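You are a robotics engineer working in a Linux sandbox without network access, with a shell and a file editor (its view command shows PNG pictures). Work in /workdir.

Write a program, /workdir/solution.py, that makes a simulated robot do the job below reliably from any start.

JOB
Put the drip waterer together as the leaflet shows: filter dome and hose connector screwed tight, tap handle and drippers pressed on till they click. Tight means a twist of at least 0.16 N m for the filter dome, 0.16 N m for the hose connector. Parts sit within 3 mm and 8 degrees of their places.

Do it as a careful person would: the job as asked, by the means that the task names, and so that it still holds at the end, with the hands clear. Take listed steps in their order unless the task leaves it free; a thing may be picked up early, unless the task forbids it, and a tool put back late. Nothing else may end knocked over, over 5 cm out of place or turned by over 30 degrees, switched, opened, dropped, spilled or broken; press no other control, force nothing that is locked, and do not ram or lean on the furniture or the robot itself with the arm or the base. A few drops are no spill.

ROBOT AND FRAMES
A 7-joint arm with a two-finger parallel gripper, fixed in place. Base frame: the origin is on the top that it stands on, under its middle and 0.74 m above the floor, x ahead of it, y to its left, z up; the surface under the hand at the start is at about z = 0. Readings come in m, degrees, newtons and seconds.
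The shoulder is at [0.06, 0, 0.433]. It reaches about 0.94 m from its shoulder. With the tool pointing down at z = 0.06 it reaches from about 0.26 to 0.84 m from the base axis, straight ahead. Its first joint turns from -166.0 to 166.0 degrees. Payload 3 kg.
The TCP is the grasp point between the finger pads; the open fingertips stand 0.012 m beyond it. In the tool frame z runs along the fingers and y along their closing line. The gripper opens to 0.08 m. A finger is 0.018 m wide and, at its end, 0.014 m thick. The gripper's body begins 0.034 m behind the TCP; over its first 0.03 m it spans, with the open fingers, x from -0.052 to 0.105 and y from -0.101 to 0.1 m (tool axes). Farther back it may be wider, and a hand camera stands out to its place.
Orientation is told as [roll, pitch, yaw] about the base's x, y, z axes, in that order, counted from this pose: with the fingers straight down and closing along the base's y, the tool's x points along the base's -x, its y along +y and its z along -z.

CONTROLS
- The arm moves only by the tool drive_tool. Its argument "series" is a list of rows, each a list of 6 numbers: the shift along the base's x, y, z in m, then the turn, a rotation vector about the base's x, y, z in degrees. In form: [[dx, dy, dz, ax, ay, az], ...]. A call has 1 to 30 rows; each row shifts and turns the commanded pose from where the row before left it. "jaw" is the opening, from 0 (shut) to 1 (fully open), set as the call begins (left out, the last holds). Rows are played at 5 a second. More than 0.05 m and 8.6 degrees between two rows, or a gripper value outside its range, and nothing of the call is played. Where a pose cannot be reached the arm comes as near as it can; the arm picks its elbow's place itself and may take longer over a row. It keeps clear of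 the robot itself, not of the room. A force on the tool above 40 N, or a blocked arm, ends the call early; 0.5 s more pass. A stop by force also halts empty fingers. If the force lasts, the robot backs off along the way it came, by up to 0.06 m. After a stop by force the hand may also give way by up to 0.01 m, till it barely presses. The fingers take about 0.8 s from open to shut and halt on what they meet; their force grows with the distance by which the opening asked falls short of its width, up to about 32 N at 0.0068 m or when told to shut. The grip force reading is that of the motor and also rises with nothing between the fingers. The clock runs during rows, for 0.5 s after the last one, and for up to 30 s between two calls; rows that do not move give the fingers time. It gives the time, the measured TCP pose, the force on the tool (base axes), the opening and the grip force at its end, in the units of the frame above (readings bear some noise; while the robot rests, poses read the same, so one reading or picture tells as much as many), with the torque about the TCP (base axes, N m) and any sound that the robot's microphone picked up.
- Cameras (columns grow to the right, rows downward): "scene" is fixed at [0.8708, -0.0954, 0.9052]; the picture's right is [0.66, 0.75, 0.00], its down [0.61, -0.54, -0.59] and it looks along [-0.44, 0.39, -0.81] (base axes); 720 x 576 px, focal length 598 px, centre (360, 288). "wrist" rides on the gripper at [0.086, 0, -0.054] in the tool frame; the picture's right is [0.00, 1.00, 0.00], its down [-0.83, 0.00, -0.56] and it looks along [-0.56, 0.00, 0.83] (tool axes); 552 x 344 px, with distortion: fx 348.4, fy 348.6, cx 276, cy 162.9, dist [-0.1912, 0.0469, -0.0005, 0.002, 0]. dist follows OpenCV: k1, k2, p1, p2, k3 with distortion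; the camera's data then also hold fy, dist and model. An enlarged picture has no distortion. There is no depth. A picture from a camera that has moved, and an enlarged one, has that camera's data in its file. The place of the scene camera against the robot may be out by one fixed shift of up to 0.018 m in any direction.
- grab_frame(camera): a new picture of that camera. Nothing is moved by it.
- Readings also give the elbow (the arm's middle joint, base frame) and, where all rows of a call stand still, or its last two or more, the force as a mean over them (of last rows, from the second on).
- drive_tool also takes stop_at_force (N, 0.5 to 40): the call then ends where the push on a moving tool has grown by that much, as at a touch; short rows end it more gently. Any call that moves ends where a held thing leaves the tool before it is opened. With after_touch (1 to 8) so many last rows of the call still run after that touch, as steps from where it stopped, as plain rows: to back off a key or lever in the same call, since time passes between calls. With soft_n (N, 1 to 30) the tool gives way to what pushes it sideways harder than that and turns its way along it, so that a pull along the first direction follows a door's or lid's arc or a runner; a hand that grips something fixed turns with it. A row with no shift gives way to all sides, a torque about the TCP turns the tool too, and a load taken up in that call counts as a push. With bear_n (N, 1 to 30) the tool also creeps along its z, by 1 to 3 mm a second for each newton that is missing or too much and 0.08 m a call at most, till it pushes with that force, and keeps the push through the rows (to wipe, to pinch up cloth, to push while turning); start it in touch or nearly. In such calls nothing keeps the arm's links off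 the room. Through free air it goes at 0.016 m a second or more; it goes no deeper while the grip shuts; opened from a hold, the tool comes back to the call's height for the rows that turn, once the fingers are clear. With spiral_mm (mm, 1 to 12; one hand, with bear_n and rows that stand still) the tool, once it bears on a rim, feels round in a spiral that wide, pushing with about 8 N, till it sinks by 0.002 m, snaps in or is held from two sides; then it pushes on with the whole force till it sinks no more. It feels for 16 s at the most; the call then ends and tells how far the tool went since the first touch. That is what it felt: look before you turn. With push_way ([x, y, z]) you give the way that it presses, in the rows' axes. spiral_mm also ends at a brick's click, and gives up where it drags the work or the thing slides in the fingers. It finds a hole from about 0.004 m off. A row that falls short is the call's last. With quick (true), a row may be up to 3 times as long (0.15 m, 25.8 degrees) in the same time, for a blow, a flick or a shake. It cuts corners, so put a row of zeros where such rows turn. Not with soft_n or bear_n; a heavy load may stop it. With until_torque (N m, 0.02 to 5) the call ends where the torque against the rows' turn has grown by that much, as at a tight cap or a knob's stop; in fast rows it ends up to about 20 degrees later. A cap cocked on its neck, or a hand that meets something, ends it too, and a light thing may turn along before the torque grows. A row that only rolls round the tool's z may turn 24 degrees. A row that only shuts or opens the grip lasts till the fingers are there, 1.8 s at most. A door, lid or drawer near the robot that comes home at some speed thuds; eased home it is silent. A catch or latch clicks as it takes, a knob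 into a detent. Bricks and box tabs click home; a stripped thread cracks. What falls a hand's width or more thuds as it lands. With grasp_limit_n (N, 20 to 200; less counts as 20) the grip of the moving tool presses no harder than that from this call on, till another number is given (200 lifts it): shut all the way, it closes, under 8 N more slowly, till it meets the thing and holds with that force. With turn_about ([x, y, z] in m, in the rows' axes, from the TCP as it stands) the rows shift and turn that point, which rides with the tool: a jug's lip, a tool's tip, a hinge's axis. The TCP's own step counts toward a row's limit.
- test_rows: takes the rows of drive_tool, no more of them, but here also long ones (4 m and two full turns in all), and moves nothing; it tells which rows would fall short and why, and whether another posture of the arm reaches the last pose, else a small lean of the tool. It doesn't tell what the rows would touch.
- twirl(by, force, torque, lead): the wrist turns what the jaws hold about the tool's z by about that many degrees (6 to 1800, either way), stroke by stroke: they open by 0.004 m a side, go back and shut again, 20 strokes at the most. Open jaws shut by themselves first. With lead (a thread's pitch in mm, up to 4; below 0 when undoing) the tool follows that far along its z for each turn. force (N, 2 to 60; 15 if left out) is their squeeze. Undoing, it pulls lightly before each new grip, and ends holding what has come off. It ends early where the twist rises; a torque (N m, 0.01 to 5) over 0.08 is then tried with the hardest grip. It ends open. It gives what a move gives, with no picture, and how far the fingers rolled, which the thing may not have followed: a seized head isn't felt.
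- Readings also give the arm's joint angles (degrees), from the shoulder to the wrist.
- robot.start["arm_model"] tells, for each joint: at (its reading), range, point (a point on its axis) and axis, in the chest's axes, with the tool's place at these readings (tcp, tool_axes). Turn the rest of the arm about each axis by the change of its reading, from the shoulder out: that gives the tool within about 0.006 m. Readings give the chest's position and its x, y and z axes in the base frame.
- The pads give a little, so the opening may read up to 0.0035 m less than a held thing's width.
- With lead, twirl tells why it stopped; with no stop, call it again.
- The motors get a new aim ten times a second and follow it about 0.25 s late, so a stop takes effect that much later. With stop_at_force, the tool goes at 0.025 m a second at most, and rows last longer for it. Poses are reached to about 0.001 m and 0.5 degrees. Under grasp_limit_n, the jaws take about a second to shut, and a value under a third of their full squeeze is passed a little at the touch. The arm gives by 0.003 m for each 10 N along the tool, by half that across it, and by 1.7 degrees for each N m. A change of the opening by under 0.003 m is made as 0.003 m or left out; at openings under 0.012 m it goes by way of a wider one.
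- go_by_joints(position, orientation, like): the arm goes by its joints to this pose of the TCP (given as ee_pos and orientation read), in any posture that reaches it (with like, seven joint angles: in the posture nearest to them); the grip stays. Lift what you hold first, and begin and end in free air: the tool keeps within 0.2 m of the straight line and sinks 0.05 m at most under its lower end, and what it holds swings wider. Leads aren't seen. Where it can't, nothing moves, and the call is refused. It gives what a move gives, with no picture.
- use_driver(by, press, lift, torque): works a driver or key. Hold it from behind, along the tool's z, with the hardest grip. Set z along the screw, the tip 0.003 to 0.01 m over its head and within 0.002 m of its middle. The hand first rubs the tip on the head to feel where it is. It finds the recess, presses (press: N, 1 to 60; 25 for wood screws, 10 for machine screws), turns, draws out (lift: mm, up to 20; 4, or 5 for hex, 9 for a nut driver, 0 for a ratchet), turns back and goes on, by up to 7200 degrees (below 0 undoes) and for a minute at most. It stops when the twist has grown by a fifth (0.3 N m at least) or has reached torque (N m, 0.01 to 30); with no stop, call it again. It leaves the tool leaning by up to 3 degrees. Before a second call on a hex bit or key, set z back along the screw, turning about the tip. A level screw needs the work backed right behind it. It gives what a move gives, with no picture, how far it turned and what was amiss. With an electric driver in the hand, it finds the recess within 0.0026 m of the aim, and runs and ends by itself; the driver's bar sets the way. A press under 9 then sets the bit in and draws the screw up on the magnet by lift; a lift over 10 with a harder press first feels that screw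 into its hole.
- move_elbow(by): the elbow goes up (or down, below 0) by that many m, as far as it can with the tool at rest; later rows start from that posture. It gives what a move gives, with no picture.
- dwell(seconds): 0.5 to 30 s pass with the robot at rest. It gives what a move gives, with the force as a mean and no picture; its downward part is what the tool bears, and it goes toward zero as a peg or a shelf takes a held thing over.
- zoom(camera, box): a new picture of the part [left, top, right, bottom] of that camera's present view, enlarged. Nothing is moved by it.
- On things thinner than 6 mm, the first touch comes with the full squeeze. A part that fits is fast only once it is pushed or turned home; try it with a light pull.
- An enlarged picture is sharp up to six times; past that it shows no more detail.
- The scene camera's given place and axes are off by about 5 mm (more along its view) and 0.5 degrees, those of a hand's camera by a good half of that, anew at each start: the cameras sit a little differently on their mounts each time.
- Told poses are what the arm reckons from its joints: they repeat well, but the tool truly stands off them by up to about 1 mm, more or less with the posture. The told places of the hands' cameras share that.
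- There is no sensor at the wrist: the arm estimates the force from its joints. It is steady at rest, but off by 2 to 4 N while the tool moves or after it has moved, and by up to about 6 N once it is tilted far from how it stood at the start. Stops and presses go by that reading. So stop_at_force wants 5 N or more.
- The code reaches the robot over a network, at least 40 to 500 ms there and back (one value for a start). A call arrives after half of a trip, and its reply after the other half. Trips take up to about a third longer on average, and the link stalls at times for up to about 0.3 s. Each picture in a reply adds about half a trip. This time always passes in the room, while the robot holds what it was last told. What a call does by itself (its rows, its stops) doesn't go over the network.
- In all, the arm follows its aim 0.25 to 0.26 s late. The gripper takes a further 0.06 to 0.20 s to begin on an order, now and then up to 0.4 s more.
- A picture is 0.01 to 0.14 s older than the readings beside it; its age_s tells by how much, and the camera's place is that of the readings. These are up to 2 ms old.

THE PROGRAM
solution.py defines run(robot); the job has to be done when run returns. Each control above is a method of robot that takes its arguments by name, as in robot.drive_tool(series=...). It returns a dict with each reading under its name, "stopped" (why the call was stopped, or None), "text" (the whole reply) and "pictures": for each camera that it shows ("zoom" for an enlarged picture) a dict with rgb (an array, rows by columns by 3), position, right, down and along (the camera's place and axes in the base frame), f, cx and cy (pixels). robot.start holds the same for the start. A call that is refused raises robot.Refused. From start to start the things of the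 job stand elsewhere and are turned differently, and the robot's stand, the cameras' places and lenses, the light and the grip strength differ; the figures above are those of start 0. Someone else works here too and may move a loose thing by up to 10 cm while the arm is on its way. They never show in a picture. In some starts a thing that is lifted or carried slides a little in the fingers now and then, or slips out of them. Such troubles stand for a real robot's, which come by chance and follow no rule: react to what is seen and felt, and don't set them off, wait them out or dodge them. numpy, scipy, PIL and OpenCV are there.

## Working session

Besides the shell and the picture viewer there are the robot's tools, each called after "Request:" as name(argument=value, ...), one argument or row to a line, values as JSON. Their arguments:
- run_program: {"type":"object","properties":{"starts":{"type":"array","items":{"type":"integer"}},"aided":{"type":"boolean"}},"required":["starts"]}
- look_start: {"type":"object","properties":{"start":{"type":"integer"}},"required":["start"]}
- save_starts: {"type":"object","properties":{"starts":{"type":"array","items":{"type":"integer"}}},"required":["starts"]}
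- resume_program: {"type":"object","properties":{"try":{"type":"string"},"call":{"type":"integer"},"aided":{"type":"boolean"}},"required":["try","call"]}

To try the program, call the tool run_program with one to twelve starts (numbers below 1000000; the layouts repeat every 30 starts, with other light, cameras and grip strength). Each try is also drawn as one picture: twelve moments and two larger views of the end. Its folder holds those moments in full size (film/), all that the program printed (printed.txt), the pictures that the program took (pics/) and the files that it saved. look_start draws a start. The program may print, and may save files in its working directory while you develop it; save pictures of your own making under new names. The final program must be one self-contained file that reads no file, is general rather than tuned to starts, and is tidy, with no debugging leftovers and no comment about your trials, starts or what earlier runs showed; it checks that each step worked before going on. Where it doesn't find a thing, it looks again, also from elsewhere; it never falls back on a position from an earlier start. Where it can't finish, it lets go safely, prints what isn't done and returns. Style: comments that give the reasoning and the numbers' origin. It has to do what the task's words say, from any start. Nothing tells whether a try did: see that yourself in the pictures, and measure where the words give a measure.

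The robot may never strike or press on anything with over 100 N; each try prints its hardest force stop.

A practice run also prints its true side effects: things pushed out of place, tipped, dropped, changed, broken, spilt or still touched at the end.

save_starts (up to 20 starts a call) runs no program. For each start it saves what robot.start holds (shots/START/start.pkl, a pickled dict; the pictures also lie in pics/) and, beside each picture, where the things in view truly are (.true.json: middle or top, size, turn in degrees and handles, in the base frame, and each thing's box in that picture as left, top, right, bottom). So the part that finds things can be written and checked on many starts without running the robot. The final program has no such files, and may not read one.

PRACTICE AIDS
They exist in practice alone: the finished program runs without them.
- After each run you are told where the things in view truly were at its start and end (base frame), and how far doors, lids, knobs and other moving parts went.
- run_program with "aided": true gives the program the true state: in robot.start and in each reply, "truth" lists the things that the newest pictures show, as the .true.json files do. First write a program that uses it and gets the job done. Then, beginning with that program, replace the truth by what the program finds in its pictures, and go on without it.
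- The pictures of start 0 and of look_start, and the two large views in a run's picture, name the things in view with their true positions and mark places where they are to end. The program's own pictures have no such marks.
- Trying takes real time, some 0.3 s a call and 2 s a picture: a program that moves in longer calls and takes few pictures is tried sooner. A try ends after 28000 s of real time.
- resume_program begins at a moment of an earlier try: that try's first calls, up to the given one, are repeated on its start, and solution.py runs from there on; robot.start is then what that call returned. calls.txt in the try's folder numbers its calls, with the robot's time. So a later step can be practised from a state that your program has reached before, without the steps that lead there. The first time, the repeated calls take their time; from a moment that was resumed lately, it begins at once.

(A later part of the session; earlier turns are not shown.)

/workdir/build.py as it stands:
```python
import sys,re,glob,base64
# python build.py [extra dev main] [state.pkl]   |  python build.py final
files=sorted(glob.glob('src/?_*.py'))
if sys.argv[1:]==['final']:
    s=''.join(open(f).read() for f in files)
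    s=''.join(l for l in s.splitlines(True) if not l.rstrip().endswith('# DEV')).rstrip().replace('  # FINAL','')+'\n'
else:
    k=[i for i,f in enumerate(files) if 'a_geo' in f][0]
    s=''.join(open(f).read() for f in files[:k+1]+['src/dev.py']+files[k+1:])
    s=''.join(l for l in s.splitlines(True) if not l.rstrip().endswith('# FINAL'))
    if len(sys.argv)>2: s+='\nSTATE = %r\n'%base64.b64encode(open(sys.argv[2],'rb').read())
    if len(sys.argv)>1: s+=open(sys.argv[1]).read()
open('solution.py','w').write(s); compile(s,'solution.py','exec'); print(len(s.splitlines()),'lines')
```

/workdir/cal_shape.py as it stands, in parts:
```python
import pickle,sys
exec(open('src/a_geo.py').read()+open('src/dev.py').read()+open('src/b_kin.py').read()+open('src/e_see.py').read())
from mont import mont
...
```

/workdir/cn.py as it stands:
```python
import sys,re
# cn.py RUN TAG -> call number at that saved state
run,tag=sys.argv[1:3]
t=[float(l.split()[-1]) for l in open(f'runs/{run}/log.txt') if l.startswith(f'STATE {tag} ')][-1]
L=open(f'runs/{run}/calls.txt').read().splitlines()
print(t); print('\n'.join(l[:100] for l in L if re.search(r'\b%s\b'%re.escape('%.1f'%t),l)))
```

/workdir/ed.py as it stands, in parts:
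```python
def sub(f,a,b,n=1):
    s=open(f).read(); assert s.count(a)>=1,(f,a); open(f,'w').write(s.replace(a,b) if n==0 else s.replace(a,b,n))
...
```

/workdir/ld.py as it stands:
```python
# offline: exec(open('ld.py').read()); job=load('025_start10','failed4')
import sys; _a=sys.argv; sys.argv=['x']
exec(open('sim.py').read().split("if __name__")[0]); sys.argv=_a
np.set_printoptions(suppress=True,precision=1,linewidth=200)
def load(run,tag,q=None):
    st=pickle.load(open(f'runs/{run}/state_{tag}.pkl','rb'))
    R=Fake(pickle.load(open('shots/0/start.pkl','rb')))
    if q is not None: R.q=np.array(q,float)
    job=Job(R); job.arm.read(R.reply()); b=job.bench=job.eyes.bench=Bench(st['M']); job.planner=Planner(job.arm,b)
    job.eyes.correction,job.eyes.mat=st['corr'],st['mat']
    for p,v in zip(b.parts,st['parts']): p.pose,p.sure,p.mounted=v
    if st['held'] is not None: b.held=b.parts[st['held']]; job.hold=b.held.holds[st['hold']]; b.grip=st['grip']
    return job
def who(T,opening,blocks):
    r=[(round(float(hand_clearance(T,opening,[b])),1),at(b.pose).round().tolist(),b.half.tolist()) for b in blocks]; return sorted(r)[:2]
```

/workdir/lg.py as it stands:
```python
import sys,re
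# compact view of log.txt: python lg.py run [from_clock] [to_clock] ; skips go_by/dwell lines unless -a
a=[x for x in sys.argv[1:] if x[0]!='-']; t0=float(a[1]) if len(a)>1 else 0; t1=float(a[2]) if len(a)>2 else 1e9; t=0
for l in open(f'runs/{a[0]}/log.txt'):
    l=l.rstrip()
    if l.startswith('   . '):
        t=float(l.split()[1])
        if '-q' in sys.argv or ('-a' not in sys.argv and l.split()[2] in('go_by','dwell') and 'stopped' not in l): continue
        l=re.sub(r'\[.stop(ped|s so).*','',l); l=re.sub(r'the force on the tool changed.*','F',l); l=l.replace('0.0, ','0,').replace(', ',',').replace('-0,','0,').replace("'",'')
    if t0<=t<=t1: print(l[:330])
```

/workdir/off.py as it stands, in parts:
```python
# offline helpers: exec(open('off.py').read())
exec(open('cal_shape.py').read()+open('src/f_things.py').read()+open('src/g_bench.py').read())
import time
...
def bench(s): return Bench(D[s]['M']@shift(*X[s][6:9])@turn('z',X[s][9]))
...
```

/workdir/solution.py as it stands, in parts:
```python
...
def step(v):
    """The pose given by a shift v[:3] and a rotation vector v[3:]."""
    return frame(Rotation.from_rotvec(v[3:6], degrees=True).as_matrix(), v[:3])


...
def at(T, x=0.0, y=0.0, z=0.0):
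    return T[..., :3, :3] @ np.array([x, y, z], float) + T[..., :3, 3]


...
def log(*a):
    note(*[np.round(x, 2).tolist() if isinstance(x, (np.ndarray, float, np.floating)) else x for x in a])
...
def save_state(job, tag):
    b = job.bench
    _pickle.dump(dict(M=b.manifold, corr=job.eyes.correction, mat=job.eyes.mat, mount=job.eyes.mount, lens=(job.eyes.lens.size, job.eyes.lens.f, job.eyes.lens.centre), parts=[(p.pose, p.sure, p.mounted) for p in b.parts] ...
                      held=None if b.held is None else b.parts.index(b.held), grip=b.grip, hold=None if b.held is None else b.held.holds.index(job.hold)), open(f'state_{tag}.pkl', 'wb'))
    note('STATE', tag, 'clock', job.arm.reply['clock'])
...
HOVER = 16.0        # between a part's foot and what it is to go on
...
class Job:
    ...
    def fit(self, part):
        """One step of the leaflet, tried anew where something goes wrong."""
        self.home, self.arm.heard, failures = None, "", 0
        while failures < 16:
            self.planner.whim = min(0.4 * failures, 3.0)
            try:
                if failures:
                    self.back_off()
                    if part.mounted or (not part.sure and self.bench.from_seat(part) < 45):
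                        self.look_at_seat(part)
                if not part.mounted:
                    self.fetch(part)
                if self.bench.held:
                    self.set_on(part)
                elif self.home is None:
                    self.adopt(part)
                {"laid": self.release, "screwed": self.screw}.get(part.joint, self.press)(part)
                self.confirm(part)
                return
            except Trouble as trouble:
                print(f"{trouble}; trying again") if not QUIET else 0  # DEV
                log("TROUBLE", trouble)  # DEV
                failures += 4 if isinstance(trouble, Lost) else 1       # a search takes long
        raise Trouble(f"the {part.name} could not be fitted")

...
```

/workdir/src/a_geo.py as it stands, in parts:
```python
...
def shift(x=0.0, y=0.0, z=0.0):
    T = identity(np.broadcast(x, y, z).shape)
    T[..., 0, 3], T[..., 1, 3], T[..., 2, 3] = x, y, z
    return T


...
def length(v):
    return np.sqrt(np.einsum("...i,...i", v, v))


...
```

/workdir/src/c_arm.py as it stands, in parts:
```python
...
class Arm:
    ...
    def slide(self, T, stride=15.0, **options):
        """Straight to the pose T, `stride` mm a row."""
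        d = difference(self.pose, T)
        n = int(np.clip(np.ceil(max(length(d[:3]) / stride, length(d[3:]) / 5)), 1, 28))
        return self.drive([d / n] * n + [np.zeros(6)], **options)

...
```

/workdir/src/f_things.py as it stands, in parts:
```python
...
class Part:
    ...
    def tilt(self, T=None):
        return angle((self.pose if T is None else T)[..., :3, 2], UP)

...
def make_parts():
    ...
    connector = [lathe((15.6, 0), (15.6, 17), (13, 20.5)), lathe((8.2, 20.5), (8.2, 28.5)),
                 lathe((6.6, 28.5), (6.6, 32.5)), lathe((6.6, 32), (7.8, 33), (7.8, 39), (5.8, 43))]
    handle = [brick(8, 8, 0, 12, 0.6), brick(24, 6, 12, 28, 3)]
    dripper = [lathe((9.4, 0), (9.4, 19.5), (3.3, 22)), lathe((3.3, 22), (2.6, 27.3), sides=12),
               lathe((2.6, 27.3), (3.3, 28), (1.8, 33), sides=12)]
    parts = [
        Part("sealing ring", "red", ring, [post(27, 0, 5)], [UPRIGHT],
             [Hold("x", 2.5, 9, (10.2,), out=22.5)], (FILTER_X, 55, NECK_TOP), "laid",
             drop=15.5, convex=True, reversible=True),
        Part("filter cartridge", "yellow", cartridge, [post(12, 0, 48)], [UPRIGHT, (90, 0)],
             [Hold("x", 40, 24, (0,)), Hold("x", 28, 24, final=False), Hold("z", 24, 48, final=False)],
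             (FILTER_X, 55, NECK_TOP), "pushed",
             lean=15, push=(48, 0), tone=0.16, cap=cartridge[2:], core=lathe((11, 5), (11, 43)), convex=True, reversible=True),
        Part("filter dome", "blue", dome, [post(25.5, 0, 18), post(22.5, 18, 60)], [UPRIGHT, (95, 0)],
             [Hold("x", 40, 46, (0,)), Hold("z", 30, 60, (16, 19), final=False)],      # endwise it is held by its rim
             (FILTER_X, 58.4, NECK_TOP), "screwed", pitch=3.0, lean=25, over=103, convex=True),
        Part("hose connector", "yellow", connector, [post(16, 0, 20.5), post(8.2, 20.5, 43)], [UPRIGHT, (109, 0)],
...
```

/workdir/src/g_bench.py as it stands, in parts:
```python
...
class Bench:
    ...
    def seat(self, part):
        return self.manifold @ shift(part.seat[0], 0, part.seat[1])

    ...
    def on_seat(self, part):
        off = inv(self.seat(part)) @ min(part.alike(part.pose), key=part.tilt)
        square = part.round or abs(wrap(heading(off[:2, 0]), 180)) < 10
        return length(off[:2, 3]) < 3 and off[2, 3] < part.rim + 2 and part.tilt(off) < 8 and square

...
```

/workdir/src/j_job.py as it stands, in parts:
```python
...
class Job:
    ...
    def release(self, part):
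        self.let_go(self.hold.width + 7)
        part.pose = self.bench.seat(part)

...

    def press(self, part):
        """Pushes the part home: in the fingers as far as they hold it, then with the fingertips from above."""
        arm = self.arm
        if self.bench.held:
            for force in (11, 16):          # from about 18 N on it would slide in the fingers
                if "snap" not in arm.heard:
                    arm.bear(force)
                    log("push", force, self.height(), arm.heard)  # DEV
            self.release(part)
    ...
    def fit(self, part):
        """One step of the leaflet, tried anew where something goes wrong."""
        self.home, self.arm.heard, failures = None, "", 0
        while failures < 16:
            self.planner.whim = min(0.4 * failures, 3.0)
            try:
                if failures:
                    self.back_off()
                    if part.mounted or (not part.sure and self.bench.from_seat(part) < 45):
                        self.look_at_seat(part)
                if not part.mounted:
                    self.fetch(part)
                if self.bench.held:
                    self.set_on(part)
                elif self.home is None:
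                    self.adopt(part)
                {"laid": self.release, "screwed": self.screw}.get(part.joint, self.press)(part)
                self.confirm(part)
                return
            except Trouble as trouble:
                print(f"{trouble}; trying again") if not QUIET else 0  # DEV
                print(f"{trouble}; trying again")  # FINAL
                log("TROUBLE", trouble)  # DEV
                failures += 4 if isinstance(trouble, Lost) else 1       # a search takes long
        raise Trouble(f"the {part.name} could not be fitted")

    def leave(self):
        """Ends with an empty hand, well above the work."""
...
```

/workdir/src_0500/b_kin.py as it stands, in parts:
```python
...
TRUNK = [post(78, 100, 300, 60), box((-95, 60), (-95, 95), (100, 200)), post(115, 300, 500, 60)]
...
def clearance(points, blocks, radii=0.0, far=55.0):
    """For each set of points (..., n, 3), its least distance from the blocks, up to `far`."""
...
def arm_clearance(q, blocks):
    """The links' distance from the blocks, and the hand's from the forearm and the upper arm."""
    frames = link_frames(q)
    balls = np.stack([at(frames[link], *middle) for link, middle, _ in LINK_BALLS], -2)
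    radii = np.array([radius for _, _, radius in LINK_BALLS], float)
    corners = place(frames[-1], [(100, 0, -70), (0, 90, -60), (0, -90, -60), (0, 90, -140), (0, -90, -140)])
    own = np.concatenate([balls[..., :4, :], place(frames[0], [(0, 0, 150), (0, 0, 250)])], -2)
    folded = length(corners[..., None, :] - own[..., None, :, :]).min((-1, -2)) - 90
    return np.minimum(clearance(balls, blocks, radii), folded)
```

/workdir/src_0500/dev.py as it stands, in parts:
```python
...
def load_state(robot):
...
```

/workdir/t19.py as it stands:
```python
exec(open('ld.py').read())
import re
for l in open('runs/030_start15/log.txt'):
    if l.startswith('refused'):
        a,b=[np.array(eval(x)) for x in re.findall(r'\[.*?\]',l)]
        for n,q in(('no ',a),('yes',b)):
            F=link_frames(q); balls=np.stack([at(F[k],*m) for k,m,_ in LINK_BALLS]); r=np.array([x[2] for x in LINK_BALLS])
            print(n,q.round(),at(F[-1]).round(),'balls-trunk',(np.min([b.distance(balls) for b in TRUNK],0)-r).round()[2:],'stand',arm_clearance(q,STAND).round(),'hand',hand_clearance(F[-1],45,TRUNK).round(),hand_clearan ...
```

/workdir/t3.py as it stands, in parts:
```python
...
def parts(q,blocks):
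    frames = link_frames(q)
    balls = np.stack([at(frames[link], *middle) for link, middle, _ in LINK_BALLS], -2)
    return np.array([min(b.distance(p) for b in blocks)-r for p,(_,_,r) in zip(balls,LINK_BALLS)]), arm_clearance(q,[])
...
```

```bash
cd /workdir && python - <<'E'
from ed import *
sub('src/b_kin.py','''    """The links' distance from the blocks, and the hand's from the forearm and the upper arm."""''',
'''    """The links' distance from the blocks and the trunk, and the hand's from the forearm and the upper arm."""''')
sub('src/b_kin.py','''    return np.minimum(clearance(balls, blocks, radii), folded)''','''    trunk = clearance(balls[..., 2:, :], TRUNK, radii[2:]) + 15        # both shapes are drawn generously
    return np.minimum(clearance(balls, blocks, radii), np.minimum(folded, trunk))''')
sub('src/f_things.py','drop=15.5, convex=True, reversible=True)','drop=15.5, push=(5, 42), convex=True, reversible=True)')
sub('src/g_bench.py','''        return length(off[:2, 3]) < 3 and off[2, 3] < part.rim + 2 and part.tilt(off) < 8 and square''',
'''        aside, tilt = (6, 40) if part.joint == "laid" else (3, 8)        # the ring may hang aslant round the neck
        return length(off[:2, 3]) < aside and off[2, 3] < part.rim + 2 and part.tilt(off) < tilt and square''')
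sub('src/j_job.py','''    def press(self, part):''','''    def lay(self, part):
        """Lets the ring fall round the neck. If it has hung on the thread, a fingertip on each side presses it down."""
        if self.bench.held:
            self.release(part)
        else:
            self.press(part)

    def press(self, part):''')
sub('src/j_job.py','{"laid": self.release,','{"laid": self.lay,')
E
cat > m6.py <<'E'

def run(robot):
    job = load_state(robot)
    part = job.bench.parts[0]; job.bench.held = None; job.arm.load = np.zeros((0, 3)); part.pose = job.bench.seat(part); part.sure = 0
    job.arm.slide(shift(z=30) @ job.arm.pose)
    job.fit(part)
    job.leave()
E
python build.py m6.py runs/030_start12/state_hover0.pkl; grep " 83.6 \| 84.[0-9] " runs/030_start12/calls.txt; (OMP_NUM_THREADS=1 python mc.py 0 60 > /tmp/mc.txt 2>&1 &)
```

```text
2055 lines
81 83.6 s drive_tool
82 84.6 s dwell
83 84.7 s zoom
```

Request:
resume_program(
  try="030_start12",
  call=81,
)

```text
start 12: the program ran to its end; ended at 121 s after 28 calls; force stops 0; side effects: none; picture: runs/031_start12/film.png
truly, at the start (base frame, m): sealing ring middle [0.37, 0.61, 0.021], turned -90.0 degrees; filter cartridge middle [0.27, 0.71, 0.032], turned 117.0 degrees; filter dome middle [0.358, 0.739, 0.038], turned -48.0 degrees; hose connector middle [0.167, 0.385, 0.021], turned 57.0 degrees; tap handle middle [0.202, 0.303, 0.016], turned -102.0 degrees; red dripper middle [0.286, 0.014, 0.018], turned -154.0 degrees; black dripper middle [0.456, 0.215, 0.018], turned 169.0 degrees; green dripper middle [0.401, 0.013, 0.018], turned 163.0 degrees; white dripper middle [0.452, 0.326, 0.018], turned 9.0 degrees; drip manifold middle [0.31, 0.36, 0.039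], turned -90.0 degrees
truly, at the end (base frame, m): sealing ring middle [0.309, 0.38, 0.057], turned -167.0 degrees; filter cartridge middle [0.27, 0.71, 0.032], turned 117.0 degrees; filter dome middle [0.358, 0.739, 0.038], turned -48.0 degrees; hose connector middle [0.165, 0.386, 0.021], turned 84.0 degrees; tap handle middle [0.202, 0.303, 0.016], turned -102.0 degrees; red dripper middle [0.285, 0.018, 0.018], turned 108.0 degrees; black dripper middle [0.458, 0.219, 0.018], turned 71.0 degrees; white dripper middle [0.45, 0.33, 0.018], turned 107.0 degrees; drip manifold middle [0.31, 0.36, 0.039], turned -90.0 degrees; watering board middle [0.315, 0.36, 0.009], turned -90.0 degrees; waterer leaflet middle [0.586, 0.36, 0.134], turned -90.0 degrees
```

```bash
cd /workdir && r=$(ls -d runs/* | tail -1); python lg.py $(basename $r) | grep -v "guess" | cut -c1-170 | tail -32; cat /tmp/mc.txt
```

```text
   . 84.8 drive [0,0,30,0,0,0.0]  [304.6,401.4,152.1] [0.1,-0.4,15.5] F [0.8,0.8,0.4] T [0.04,0.12,-0.01] w 16.0 0.0
   . 87.8 drive [0,0,0,0,0,0.0] {jaw: 1.0} [230.1,380.1,285.8] [0.1,10,0.0] F [0.4,-0.4,0.4] T [0.06,0.08,-0.08] w 80.0 0.1
   moved: sealing ring [309.41, 379.41, 57.45] [330.88, 379.29, 20.5] 0.9
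   . 90.8 drive [0,0,0,0,0,0.0] {jaw: 1.0} [311.4,379.9,123.2] [-0.1,0.2,-0.1] F [0.7,-0.3,0.6] T [0.05,0.01,0.06] w 80.0 0.0
   moved: sealing ring [330.88, 379.29, 20.5] [315.45, 379.21, 52.5] 0.8
   . 92.8 drive [0,0,0,0,0,0.0] {jaw: 1.0} [295.7,379.9,155.0] [-0.1,0.2,-0.1] F [1.0,-0.4,0.5] T [0.18,0.21,-0.06] w 80.0 0.1
   . 96.3 drive [0,0,0,0,0,0.0] {jaw: 1.0} [304.8,362.7,155.3] [0.1,0.3,60.1] F [0.1,0.6,0.4] T [-0.13,0.11,-0.06] w 80.0 0.0
located sealing ring [309.07, 379.22, 62.67] tilt 12.21 heading 45.4
   . 99.6 drive [0,0,0,0,0,0.0] {jaw: 0.2} [304.8,362.7,155.2] [0.1,0.3,60.1] F [0,0.6,0.5] T [-0.14,0.1,-0.05] w 16.0 0.0
   . 103.0 drive [0,0,-16.7,0,0,0.0]  [309.4,356.8,90.7] [0,0.1,0.0] F [0.2,1.5,0.6] T [-0.11,0.05,0.04] w 16.0 0.0
   . 104.2 drive [0,22.6,-1.7,0,-0.1,-0.0]  [309.3,379.3,88.6] [0,0.1,0.1] F [0.2,-0.6,1.1] T [0.04,0.02,-0.1] w 16.0 0.1
   . 105.2 drive [0,0,0,0,0,0.0] {jaw: 0.525} [309.3,379.3,88.6] [0,0.1,0.0] F [0.2,-0.5,1.0] T [0.02,0.02,-0.1] w 41.8 0.0
   . 108.4 drive [0.1,0.1,-16.6,0,-0.1,-0.0] {stop_at_force: 5} [309.5,379.5,78.6] [0.1,-0.3,0.0] F [1.1,0.1,1.3] T [0.04,0.22,0.12] w 41.8 0.1 stopped in row 13: F
   . 110.6 drive [0,0,0,0,0,0.0] {bear_n: 15,push_way: [0,0,-1]} [309.4,380.4,71.3] [0,-0.2,0.0] F [-2.9,-1.9,16.6] T [-0.07,0.35,-0.01] w 42.0 0.9
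press 15 -0.65 [-2.9, -1.9, 16.6]
   . 112.8 drive [0,0,0,0,0,0.0] {bear_n: 2,push_way: [0,0,-1]} [309.4,380.2,71.4] [0,-0.3,0.0] F [0.3,0.1,2.9] T [0,0.15,0.07] w 42.0 0.1
   . 114.4 drive [0,0,51.8,0,0,0.0]  [309.1,379.4,121.5] [0.1,-0.3,0.0] F [1.4,1.5,1.0] T [-0.13,0.23,-0.13] w 41.8 0.1
seated? sealing ring [0.13, -1.11, -0.79, 0.3, 0.03, 0.52] 1.0 113
   . 119.5 drive [0,0,70.8,0,0,0.0] {stop_at_force: 20} [309.3,379.3,192.5] [0.1,-0.3,0.0] F [0.6,0.9,-0.6] T [0,0.2,-0.13] w 41.8 0.1
   . 120.7 drive [0,0,0,0,0,0.0] {jaw: 1.0} [309.3,379.3,192.4] [0.1,-0.3,0.0] F [0.6,0.8,-0.6] T [0.01,0.18,-0.12] w 80.0 0.1
60 of 60 hits 16
```

```bash
cd /workdir; cat > m7.py <<'E'

def run(robot):
    job = load_state(robot); arm = job.arm
    hover, seen = job.hover, set()
    def tilted(part):
        hover(part)
        if part.name not in seen:
            seen.add(part.name)
            foot = at(job.bench.seat(part), z=part.rim)
            k = len(seen)
            w = job.home[:3, 1] * TILT if k % 2 == FLIP else job.home[:3, 0] * TILT
            job.home = shift(*foot) @ step(np.r_[0, 0, 0, w]) @ shift(*-foot) @ job.home
            log('CHAOS tilt', part.name, w)
            arm.slide(shift(z=part.rise + HOVER) @ job.home)
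    job.hover = tilted
    for k, part in enumerate(job.bench.parts[:7]):
        if part.mounted: continue
        try:
            job.fit(part)
        except Trouble as t:
            print('FAILED', t); log('FAILED', t); save_state(job, 'failed%d' % k); job.leave()
        save_state(job, 'done%d' % (k + 1))
    job.leave()
TILT, FLIP = 8, 0
QUIET = True
E
python build.py m7.py runs/030_start14/state_done1.pkl; sed -i 's/while failures < 16/while failures < 4/' solution.py; python cn.py 030_start14 done1
```

```text
2073 lines
85.6
81 85.6 s dwell
82 85.6 s zoom
```

Request:
resume_program(
  try="030_start14",
  call=82,
)

```text
start 14: the program ran to its end; ended at 1042 s after 720 calls; force stops 0; side effects: none; picture: runs/032_start14/film.png
truly, at the start (base frame, m): sealing ring middle [0.14, 0.37, 0.021], turned 0.0 degrees; filter cartridge middle [0.171, 0.45, 0.032], turned 113.0 degrees; filter dome middle [0.028, 0.379, 0.038], turned -74.0 degrees; hose connector middle [0.489, 0.213, 0.021], turned -95.0 degrees; tap handle middle [0.661, 0.208, 0.016], turned -81.0 degrees; red dripper middle [0.565, 0.461, 0.018], turned -105.0 degrees; black dripper middle [0.766, 0.376, 0.018], turned 38.0 degrees; green dripper middle [0.694, 0.316, 0.018], turned -143.0 degrees; white dripper middle [0.728, 0.419, 0.018], turned 16.0 degrees; drip manifold middle [0.39, 0.31, 0.039], turned 0.0 degrees
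truly, at the end (base frame, m): sealing ring middle [0.37, 0.31, 0.056], turned 75.0 degrees; filter dome middle [0.37, 0.31, 0.088], turned -99.0 degrees; hose connector middle [0.245, 0.31, 0.072], turned 174.0 degrees; tap handle middle [0.302, 0.31, 0.07], turned 178.0 degrees; red dripper middle [0.436, 0.31, 0.067], turned -106.0 degrees; black dripper middle [0.471, 0.31, 0.067], turned 0.0 degrees; green dripper middle [0.697, 0.313, 0.018], turned -46.0 degrees; white dripper middle [0.729, 0.415, 0.018], turned -81.0 degrees; drip manifold middle [0.39, 0.31, 0.039], turned 0.0 degrees; watering board middle [0.39, 0.315, 0.009], turned 0.0 degrees; waterer leaflet middle [0.39, 0.586, 0.134], turned 0.0 degrees
```

```bash
cd /workdir; r=$(ls -d runs/* | tail -1); grep "^CHAOS\|^TROUBLE\|^FAILED\|^touch\|^bear\|^spiral\|^lift\|^push\|^press\|^last\|^stroke\|^seated" $r/log.txt | cut -c1-130 | head -90
```

```text
CHAOS tilt filter cartridge [-0.01, -8.0, -0.0]
touch 10.03
bear 9.93
push 11 9.93 
push 16 7.63 
press 15 2.53 [-2.3, -4.1, 14.0] 
press 22 1.73 [-0.1, -4.9, 20.8] 
press 22 1.23 [0.4, -3.4, 22.4] 
press 30 0.43 [-0.3, -3.5, 30.1] 
seated? filter cartridge [0.31, 0.28, 0.39, 1.03, -5.48, 0.22] 0.94 80
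CHAOS tilt filter dome [-7.73, 2.04, 0.0]
touch 11.02
bear 10.92
spiral 9.42 
lift off 10.72
lift off 59.22
touch 9.0
bear 9.0
spiral 9.0 stopped in row 8: it sank and bears again, or is held from two sides; the commanded pose is now the measured one
stroke 125.29 True 0.03
stroke 1121.49 True 0.5
stroke 1123.99 True 0.61
seated? filter dome [-0.04, 0.58, 0.26, 0.81, -0.12, 1.9] 0.83 201
CHAOS tilt hose connector [-3.96, -6.95, 0.02]
touch 10.56
bear 6.36
stroke 221.5 True 0.01
stroke 461.0 True 0.02
stroke 494.2 True 0.02
stroke 529.4 True 0.0
stroke 594.4 True 0.01
stroke 658.4 True 0.08
stroke 874.5 True 0.02
stroke 1166.8 True 0.33
stroke 1170.0 True 0.76
seated? hose connector [0.23, 0.0, 0.03, -1.21, 1.21, -2.26] 0.93 122
CHAOS tilt tap handle [-0.0, 8.0, 0.0]
touch 11.12
bear 6.32
push 11 2.72 
push 16 2.62 
press 15 -0.09 [-2.1, -4.5, 14.0] heard: snap
seated? tap handle [0.09, -0.0, 0.5, -0.19, 0.06, -2.09] 1.0 96
CHAOS tilt red dripper [-5.59, -5.55, 1.39]
touch 11.42
bear 11.42
spiral 2.12 stopped in row 8: it sank and bears again, or is held from two sides; the commanded pose is now the measured one
push 11 1.82 
push 16 1.32 
press 15 -0.17 [-2.7, -1.7, 17.6] 
press 22 -0.27 [-3.5, -1.7, 21.8] 
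press 22 -0.17 [-1.0, -1.8, 21.5] 
press 30 -0.27 [-2.9, -4.0, 29.3] 
press 30 -0.27 [-0.1, -3.1, 27.9] 
last push -0.87 [-1.0, -1.0, 3.9] heard: snap
seated? red dripper [0.39, 0.16, 0.1, -0.38, 0.19, -1.67] 0.99 80
CHAOS tilt black dripper [-5.65, -5.67, -0.0]
touch 2.36
bear 2.26
push 11 1.96 
push 16 1.76 
press 15 -0.59 [-2.0, -3.5, 14.1] 
press 22 -1.39 [-3.6, -3.2, 21.3] heard: snap
seated? black dripper [0.22, 0.1, 0.04, -0.39, -0.13, -0.7] 0.88 78
```

```bash
cd /workdir; OMP_NUM_THREADS=1 timeout 550 python sim.py 0 11 2>&1 | tail -11 | cut -c1-150; python build.py
```

```text
0 ring:M0 cart:M0 dome:M0 conn:s32M0 hand:s57M0 red:s49M10 bla:s29M0 gre:r34s36M0 whi:r28s49M0 24s
1 ring:M0 cart:M0 dome:M0 conn:s49M0 hand:s28M9 red:s49M9 bla:s49M9 gre:r16s20M19 whi:s49M9 30s
2 ring:M0 cart:M0 dome:M0 conn:s32M0 hand:s57M0 red:s29M9 bla:s29M0 gre:s16M0 whi:s49M0 14s
3 ring:M0 cart:M0 dome:M0 conn:s54M0 hand:r0s49M9 red:r10s36M9 bla:s16M0 gre:s49M0 whi:s36M0 28s
4 ring:M0 cart:M0 dome:M0 conn:r0s37M0 hand:s28M0 red:r36s49M10 bla:s36M0 gre:s16M0 whi:r27s37M0 26s
5 ring:M0 cart:M0 dome:M0 conn:s29M0 hand:r4s28M9 red:s16M9 bla:s16M0 gre:s49M0 whi:s49M0 18s
6 ring:M0 cart:M0 dome:M0 conn:r0s37M0 hand:s28M0 red:s36M10 bla:r0s36M0 gre:r2s36M0 whi:s29M0 26s
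7 ring:M0 cart:M0 dome:M0 conn:s37M0 hand:s28M9 red:s36M9 bla:r6s49M10 gre:s16M9 whi:s49M9 24s
8 ring:M0 cart:M0 dome:M0 conn:s32M0 hand:r0s28M0 red:s29M9 bla:s16M0 gre:r10s37M0 whi:r14s29M0 26s
9 ring:M0 cart:M0 dome:M0 conn:s49M0 hand:s28M0 red:s29M9 bla:s16M0 gre:s16M0 whi:s29M0 18s
10 ring:M0 cart:M0 dome:M0 conn:s31 **there is no clear way to the next pose @[ -56. -148.] r186 t109** hand:s57M0 red:s49M9 bla:r0s36M0 gre:s36M0 whi
2046 lines
```

Request:
run_program(
  starts=[42,45,71,99,103,128],
)

```text
start 42: the program ran to its end; ended at 1325 s after 997 calls; force stops 0; side effects: none; picture: runs/033_start42/film.png
truly, at the start (base frame, m): sealing ring middle [0.37, 0.61, 0.021], turned -90.0 degrees; filter cartridge middle [0.27, 0.71, 0.032], turned 117.0 degrees; filter dome middle [0.358, 0.739, 0.038], turned -48.0 degrees; hose connector middle [0.166, 0.385, 0.021], turned 57.0 degrees; tap handle middle [0.202, 0.303, 0.016], turned -102.0 degrees; red dripper middle [0.286, 0.014, 0.018], turned -154.0 degrees; black dripper middle [0.456, 0.215, 0.018], turned 169.0 degrees; green dripper middle [0.401, 0.013, 0.018], turned 163.0 degrees; white dripper middle [0.451, 0.326, 0.018], turned 9.0 degrees; waterer leaflet middle [0.585, 0.36, 0.134], turned -90.0 degrees; drip manifold middle [0.31, 0.36, 0.039], turned -90.0 degrees; watering board middle [0.315, 0.36, 0.009], turned -90.0 degrees
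truly, at the end (base frame, m): sealing ring middle [0.31, 0.382, 0.056], turned -16.0 degrees; filter dome middle [0.31, 0.381, 0.088], turned 27.0 degrees; hose connector middle [0.311, 0.506, 0.072], turned -105.0 degrees; tap handle middle [0.31, 0.449, 0.07], turned -90.0 degrees; red dripper middle [0.31, 0.315, 0.067], turned -18.0 degrees; black dripper middle [0.31, 0.28, 0.067], turned 128.0 degrees; green dripper middle [0.31, 0.245, 0.067], turned 130.0 degrees; white dripper middle [0.31, 0.21, 0.067], turned -59.0 degrees; drip manifold middle [0.31, 0.361, 0.039], turned -90.0 degrees; watering board middle [0.315, 0.361, 0.009], turned -90.0 degrees; waterer leaflet middle [0.585, 0.36, 0.134], turned -90.0 degrees
the arm was stopped on its way: the held thing left the tool; the commanded pose is now the measured one; trying again
the arm was stopped on its way: the held thing left the tool; the commanded pose is now the measured one; trying again
The drip waterer is put together.

start 45: the program ran to its end; ended at 1184 s after 913 calls; force stops 0; side effects: none; picture: runs/033_start45/film.png
truly, at the start (base frame, m): sealing ring middle [0.37, 0.51, 0.021], turned -90.0 degrees; filter cartridge middle [0.335, 0.652, 0.032], turned 104.0 degrees; filter dome middle [0.302, 0.509, 0.038], turned -8.0 degrees; hose connector middle [0.21, 0.146, 0.021], turned -42.0 degrees; tap handle middle [0.158, 0.458, 0.016], turned -134.0 degrees; red dripper middle [0.242, -0.088, 0.018], turned -139.0 degrees; black dripper middle [0.371, -0.126, 0.018], turned -24.0 degrees; green dripper middle [0.319, -0.066, 0.018], turned -179.0 degrees; white dripper middle [0.436, -0.021, 0.018], turned -173.0 degrees
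truly, at the end (base frame, m): sealing ring middle [0.31, 0.28, 0.056], turned -120.0 degrees; filter dome middle [0.31, 0.28, 0.088], turned 42.0 degrees; hose connector middle [0.31, 0.405, 0.072], turned 4.0 degrees; tap handle middle [0.31, 0.348, 0.07], turned -91.0 degrees; red dripper middle [0.31, 0.214, 0.067], turned 53.0 degrees; black dripper middle [0.31, 0.179, 0.067], turned 21.0 degrees; green dripper middle [0.31, 0.144, 0.067], turned -67.0 degrees; white dripper middle [0.31, 0.109, 0.067], turned -57.0 degrees; drip manifold middle [0.31, 0.26, 0.039], turned -90.0 degrees; watering board middle [0.316, 0.26, 0.009], turned -90.0 degrees; waterer leaflet middle [0.586, 0.26, 0.134], turned -90.0 degrees
truly, parts that move: right window sash turns from 0 (shut) to 80 (open) degrees: 0 at the start, 0 to 0 on the way, 0 at the end
go_by_joints was refused: it found no way there; nothing moved; trying again
go_by_joints was refused: it found no way there; nothing moved; trying again
The drip waterer is put together.

start 71: the program ran to its end; ended at 1183 s after 895 calls; force stops 0; side effects: none; picture: runs/033_start71/film.png
truly, at the start (base frame, m): sealing ring middle [0.37, 0.61, 0.021], turned -90.0 degrees; filter cartridge middle [0.418, 0.668, 0.032], turned -174.0 degrees; filter dome middle [0.373, 0.729, 0.038], turned 54.0 degrees; hose connector middle [0.146, 0.47, 0.016], turned 64.0 degrees; tap handle middle [0.205, 0.311, 0.016], turned 113.0 degrees; red dripper middle [0.41, 0.078, 0.018], turned -18.0 degrees; black dripper middle [0.413, 0.133, 0.018], turned -86.0 degrees; green dripper middle [0.463, 0.172, 0.018], turned 176.0 degrees; white dripper middle [0.392, -0.001, 0.018], turned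 71.0 degrees; drip manifold middle [0.31, 0.36, 0.039], turned -90.0 degrees; watering board middle [0.315, 0.36, 0.009], turned -90.0 degrees; waterer leaflet middle [0.585, 0.36, 0.134], turned -90.0 degrees
truly, at the end (base frame, m): sealing ring middle [0.31, 0.38, 0.056], turned -15.0 degrees; filter dome middle [0.31, 0.38, 0.088], turned 73.0 degrees; hose connector middle [0.31, 0.505, 0.072], turned -90.0 degrees; tap handle middle [0.31, 0.448, 0.07], turned 90.0 degrees; red dripper middle [0.31, 0.314, 0.067], turned -128.0 degrees; black dripper middle [0.31, 0.279, 0.067], turned -27.0 degrees; green dripper middle [0.31, 0.244, 0.067], turned -142.0 degrees; white dripper middle [0.31, 0.209, 0.067], turned -57.0 degrees; drip manifold middle [0.31, 0.36, 0.039], turned -90.0 degrees; watering board middle [0.315, 0.36, 0.009], turned -90.0 degrees; waterer leaflet middle [0.585, 0.36, 0.134], turned -90.0 degrees
The drip waterer is put together.

start 99: the program ran to its end; ended at 1243 s after 952 calls; force stops 0; side effects: none; picture: runs/033_start99/film.png
truly, at the start (base frame, m): sealing ring middle [0.09, 0.37, 0.021], turned 0.0 degrees; filter cartridge middle [0.112, 0.308, 0.032], turned -25.0 degrees; filter dome middle [0.015, 0.4, 0.038], turned 174.0 degrees; hose connector middle [0.41, 0.195, 0.021], turned -113.0 degrees; tap handle middle [0.472, 0.146, 0.015], turned -95.0 degrees; red dripper middle [0.652, 0.283, 0.018], turned -108.0 degrees; black dripper middle [0.615, 0.442, 0.018], turned -159.0 degrees; green dripper middle [0.39, 0.455, 0.018], turned 98.0 degrees; white dripper middle [0.709, 0.384, 0.018], turned 98.0 degrees; drip manifold middle [0.34, 0.31, 0.039], turned 0.0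 degrees; waterer leaflet middle [0.34, 0.585, 0.134], turned 0.0 degrees; watering board middle [0.34, 0.315, 0.009], turned 0.0 degrees
truly, at the end (base frame, m): sealing ring middle [0.32, 0.311, 0.056], turned 71.0 degrees; filter dome middle [0.32, 0.311, 0.088], turned -33.0 degrees; hose connector middle [0.195, 0.311, 0.072], turned 124.0 degrees; tap handle middle [0.252, 0.311, 0.07], turned 0.0 degrees; red dripper middle [0.386, 0.311, 0.067], turned -27.0 degrees; black dripper middle [0.421, 0.311, 0.067], turned -47.0 degrees; green dripper middle [0.456, 0.311, 0.067], turned 53.0 degrees; white dripper middle [0.491, 0.311, 0.067], turned -40.0 degrees; drip manifold middle [0.34, 0.311, 0.039], turned 0.0 degrees; watering board middle [0.34, 0.315, 0.009], turned 0.0 degrees; waterer leaflet middle [0.34, 0.585, 0.134], turned 0.0 degrees
the arm was stopped on its way: the held thing left the tool; the commanded pose is now the measured one; trying again
the arm was stopped on its way: the held thing left the tool; the commanded pose is now the measured one; trying again
The drip waterer is put together.

start 103: the program ran to its end; ended at 1315 s after 852 calls; force stops 0; side effects: none; picture: runs/033_start103/film.png
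truly, at the start (base frame, m): sealing ring middle [0.14, 0.37, 0.021], turned 0.0 degrees; filter cartridge middle [-0.023, 0.325, 0.024], turned 68.0 degrees; filter dome middle [0.121, 0.293, 0.038], turned 48.0 degrees; hose connector middle [0.324, 0.111, 0.013], turned -17.0 degrees; tap handle middle [0.644, 0.173, 0.016], turned 52.0 degrees; red dripper middle [0.524, 0.452, 0.018], turned -118.0 degrees; black dripper middle [0.657, 0.248, 0.018], turned -50.0 degrees; green dripper middle [0.754, 0.327, 0.018], turned 12.0 degrees; white dripper middle [0.633, 0.414, 0.018], turned -45.0 degrees; waterer leaflet middle [0.39, 0.585, 0.134], turned 0.0 degrees; drip manifold middle [0.39, 0.31, 0.039], turned 0.0 degrees; watering board middle [0.39, 0.315, 0.009], turned 0.0 degrees
truly, at the end (base frame, m): sealing ring middle [0.372, 0.31, 0.056], turned -30.0 degrees; filter dome middle [0.372, 0.31, 0.088], turned -110.0 degrees; hose connector middle [0.247, 0.31, 0.072], turned -118.0 degrees; tap handle middle [0.304, 0.31, 0.07], turned -180.0 degrees; red dripper middle [0.438, 0.31, 0.067], turned -103.0 degrees; black dripper middle [0.473, 0.311, 0.067], turned 20.0 degrees; green dripper middle [0.508, 0.311, 0.067], turned 57.0 degrees; white dripper middle [0.543, 0.311, 0.067], turned -4.0 degrees; drip manifold middle [0.392, 0.31, 0.039], turned 0.0 degrees; watering board middle [0.391, 0.315, 0.009], turned 0.0 degrees; waterer leaflet middle [0.39, 0.585, 0.134], turned 0.0 degrees
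The drip waterer is put together.

start 128: the program ran to its end; ended at 1620 s after 1156 calls; force stops 0; side effects: none; picture: runs/033_start128/film.png
truly, at the start (base frame, m): sealing ring middle [0.19, 0.37, 0.021], turned 0.0 degrees; filter cartridge middle [0.133, 0.275, 0.032], turned -28.0 degrees; filter dome middle [0.105, 0.412, 0.038], turned -31.0 degrees; hose connector middle [0.289, 0.164, 0.021], turned -80.0 degrees; tap handle middle [0.505, 0.143, 0.014], turned -83.0 degrees; red dripper middle [0.804, 0.249, 0.018], turned -89.0 degrees; black dripper middle [0.669, 0.398, 0.018], turned -94.0 degrees; green dripper middle [0.798, 0.3, 0.018], turned -31.0 degrees; white dripper middle [0.699, 0.453, 0.018], turned -120.0 degrees; drip manifold middle [0.44, 0.31, 0.039], turned 0.0 degrees; watering board middle [0.44, 0.315, 0.009], turned 0.0 degrees
truly, at the end (base frame, m): sealing ring middle [0.422, 0.311, 0.056], turned 76.0 degrees; filter dome middle [0.422, 0.311, 0.088], turned -147.0 degrees; hose connector middle [0.297, 0.311, 0.072], turned -132.0 degrees; tap handle middle [0.354, 0.311, 0.07], turned 180.0 degrees; red dripper middle [0.488, 0.311, 0.067], turned -172.0 degrees; black dripper middle [0.523, 0.311, 0.067], turned -20.0 degrees; green dripper middle [0.558, 0.311, 0.067], turned -179.0 degrees; white dripper middle [0.593, 0.311, 0.067], turned -162.0 degrees; drip manifold middle [0.442, 0.311, 0.039], turned 0.0 degrees; watering board middle [0.441, 0.315, 0.009], turned 0.0 degrees; waterer leaflet middle [0.44, 0.585, 0.134], turned 0.0 degrees
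the sealing ring does not sit right; trying again
the fingers met something before the hose connector; trying again
go_by_joints was refused: it found no way there; nothing moved; trying again
the arm was stopped on its way: the held thing left the tool; the commanded pose is now the measured one; trying again
the tap handle was missed; trying again
the tap handle was missed; trying again
the tap handle was missed; trying again
the red dripper has slipped out; trying again
the fingers met something before the white dripper; trying again
The drip waterer is put together.
```

```bash
cd /workdir; sed -i "s#runs/030_start15/log.txt')#runs/'+sys.argv[1]+'/log.txt')#" t19.py; python t19.py 033_start45; python t19.py 033_start128; grep "^located\|^take\|^TROUBLE\|^put\|^recheck\|^pick err\|^seated? seal\|^in hand tap" runs/033_start128/log.txt | grep -B4 "^TROUBLE" | cut -c1-120
```

```text
no  [-118.   50.   35.  161. -135.   21.    6.] [240. -96.  63.] balls-trunk [75. 34. 12. 78. 14. 65.] stand 27.0 hand 8.0 8.0 74
yes [-104.   35.   36.  159. -104.   13.   -5.] [ 275. -158.   90.] balls-trunk [ 93.  68.  31. 120.  88. 113.] stand 46.0 hand 53.0 53.0 130
no  [-121.   52.   36.  162. -133.   23.    2.] [240. -96.  63.] balls-trunk [71. 29.  7. 75. 14. 65.] stand 22.0 hand 8.0 8.0 74
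yes [ -88.   40.   36.  155. -122.   -2.  -43.] [338. -38. 122.] balls-trunk [105.  80.  49. 131.  74. 100.] stand 55.0 hand 53.0 53.0 115
no  [-44.   5.  59. 166. -62.  21. -60.] [340. 105. 165.] balls-trunk [ 44.  34.  29. 106. 126. 138.] stand 44.0 hand 53.0 53.0 83
yes [-14.  11.  30. 165. -65.  10. -78.] [328. 148. 148.] balls-trunk [ 53.  45.  30. 110. 125. 140.] stand 45.0 hand 53.0 53.0 98
take sealing ring x None 0.06 1.33
recheck [0.95, 0.94, 0.99] [0.01, 0.18, -0.4, 0.1, -0.02, -0.19]
pick error [0.0, -0.3, -0.32, 0.05, -0.04, 0.13]
seated? sealing ring [0.23, -0.4, 5.1, -2.26, -11.62, -2.99] 1.0 157
TROUBLE the sealing ring does not sit right
--
located hose connector [291.18, 164.57, 20.31] tilt 110.3 heading -82.93
take hose connector x (0, 0) 58.3 3.29
recheck [0.72, 0.71, 0.7] [0.69, 0.35, 0.8, -1.19, 11.58, 3.84]
pick error [-0.63, 0.25, -8.01, 0.13, -0.08, -0.09]
TROUBLE the fingers met something before the hose connector
located hose connector [291.11, 164.52, 19.67] tilt 111.44 heading -83.68
take hose connector x (0, 0) 55.44 3.61
TROUBLE go_by_joints was refused: it found no way there; nothing moved
--
take tap handle x (0, 0) 29.59 4.22
recheck [1.0, 1.0, 1.0] [0.57, 0.5, -0.22, 0.06, -0.09, 0.0]
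pick error [0.48, 0.33, -0.37, 0.25, -0.06, 0.21]
in hand tap handle 0.67 [0.95, -0.49, 1.58, -0.04, 5.02, 0.63]
TROUBLE the arm was stopped on its way: the held thing left the tool; the commanded pose is now the measured one
located tap handle [458.25, 236.47, 22.48] tilt 179.82 heading -127.08
take tap handle x (97, 0) 0.18 8.85
recheck [0.99, 0.91, 1.0] [-0.38, 0.11, -0.12, -0.05, 0.03, -0.04]
pick error [-0.06, -0.66, -0.06, -0.11, 0.04, 0.07]
TROUBLE the tap handle was missed
located tap handle [462.25, 231.29, 22.47] tilt 179.89 heading 38.29
take tap handle x (97, 0) 3.89 5.43
recheck [1.0, 0.92, 1.0] [-0.33, 0.11, -0.37, 0.05, -0.01, -0.05]
pick error [0.39, -0.16, -0.58, -0.1, 0.24, 0.04]
TROUBLE the tap handle was missed
located tap handle [466.81, 227.36, 22.37] tilt 179.87 heading 45.6
take tap handle x (97, 0) 3.87 5.72
recheck [1.0, 1.0, 1.0] [-0.01, 0.17, -0.27, 0.08, -0.0, -0.04]
pick error [-0.47, -0.28, -0.29, 0.16, -0.1, 0.13]
TROUBLE the tap handle was missed
--
located red dripper [807.77, 249.58, 18.38] tilt 86.86 heading -101.25
take red dripper x (0, 0) 26.86 2.78
recheck [0.92, 0.98, 1.0] [0.38, -0.02, -0.16, -0.22, 0.0, -0.11]
pick error [0.08, -0.95, 0.05, -0.12, -0.16, 0.05]
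TROUBLE the red dripper has slipped out
--
located white dripper [701.33, 450.09, 18.35] tilt 89.73 heading -165.02
take white dripper z (89, 0) 16.0 2.85
recheck [0.94, 0.92, 0.67] [0.15, 0.34, -0.82, -1.64, 3.41, 2.19]
pick error [1.26, 4.15, -1.94, 0.52, -0.19, 0.23]
TROUBLE the fingers met something before the white dripper
```

```bash
cd /workdir && sed -n 1,200p sim.py | tail -42
```

```text
            tilt=t['tilt'] if t else 90
            rest=min(p.rests,key=lambda r:abs(r[0]+r[1]-tilt))
            p.pose=p.resting(rest,rng.uniform(0,360),c[0],c[1],B.ground(c))
            if p is B.parts[0] and not tries and clearance(place(p.pose,p.skin),B.obstacles(but=p)+STAND)>-1: break
            if clearance(place(p.pose,p.skin),[k for k in B.obstacles(but=p) if at(k.pose,z=k.half[2])[2]>9]+STAND)>12 and length(c-SHOULDER)<985 and abs(at(inv(M),*c)[1])<150 and abs(at(inv(M),*c)[0])<390: break
        p.sure=1
    if '-o' in sys.argv:
        for p in B.parts[3:]:
            old=p.pose
            for tries in range(100):
                if rng.random()<.5: x,y=rng.uniform(-400,400),-160+rng.uniform(-14,6)
                else: x,y=rng.choice([-1,1])*(400+rng.uniform(-6,14)),rng.uniform(-160,150)
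                c=at(M,x,y,20); T=p.resting(p.rests[1],rng.uniform(0,360),c[0],c[1],8.)
                out=M[:3,:3]@([0,-1,0] if y<-153 and abs(x)<390 else [np.sign(x),0,0])
                def drop(T):
                    P=place(T,p.skin); L=place(inv(M),P); g=np.where((np.abs(L[:,0])<400)&(L[:,1]>-160),8.,0); return shift(z=(g-P[:,2]).max())@T
                T=min((drop(p.nudged(T,np.r_[0,0,0,np.cross(UP,out)*a])) for a in range(0,30,2)),key=lambda T:p.middle(T)[2])
                if clearance(place(T,p.skin),[k for k in B.obstacles(but=p) if at(k.pose,z=k.half[2])[2]>9]+STAND)>25 and length(c-SHOULDER)<930: p.pose=T; break
    return B,pickle.load(open(f'shots/{s}/start.pkl','rb'))
def one(seed):
    B,st=scene(seed); R=Fake(st); job=Job(R); job.arm.read(R.reply()); job.bench=job.eyes.bench=B; job.planner=Planner(job.arm,B); e=job.eyes
    e.snap=lambda *a:type('P',(),{'pose':job.arm.pose@e.mount})(); e.glance=lambda:None
    B.measure=lambda pics,part:part.pose; B.refine=lambda pics,part,T:(T,[1]*3); e.in_hand=lambda o:B.grip
    o=[]; pick=job.pick
    def pk(part,move,pics): o[-1]+={None:'M',UPRIGHT:'s'}.get(move.rest,'r')+'%d'%angle(move.tool[:3,2],-UP); R.width=move.hold.width; pick(part,move,pics)
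    job.pick=pk
    e.overlook(0,-60); t0=time.time()
    for part in B.parts:
        o.append(part.name.split()[-1][:4]+':' if 'drip' not in part.name else part.name[:3]+':')
        try:
            job.fetch(part); job.hover(part); job.arm.slide(shift(z=part.drop)@job.home); job.let_go(job.hold.width+7); job.arm.slide(shift(z=45)@job.arm.pose)
        except Trouble as x:
            o[-1]+=f' **{x} @{at(inv(B.manifold),*part.middle())[:2].round()} r{length(part.middle()[:2]-SHOULDER[:2]):.0f} t{part.tilt():.0f}**'
            if '-x' in sys.argv: raise
            B.held=None; job.arm.load=np.zeros((0,3)); R.q=np.array(st['joint angles']); job.arm.read(R.reply())
        part.pose=B.seat(part); part.mounted=True
    return f'{seed} '+' '.join(o)+f' {time.time()-t0:.0f}s'
if __name__=='__main__':
    from multiprocessing import Pool
    seeds=range(int(sys.argv[1]),int(sys.argv[2]))
    for l in (map(one,seeds) if len(seeds)==1 else Pool().imap(one,seeds)):
        if '**' in l or '-f' not in sys.argv: print(l,flush=True)
```

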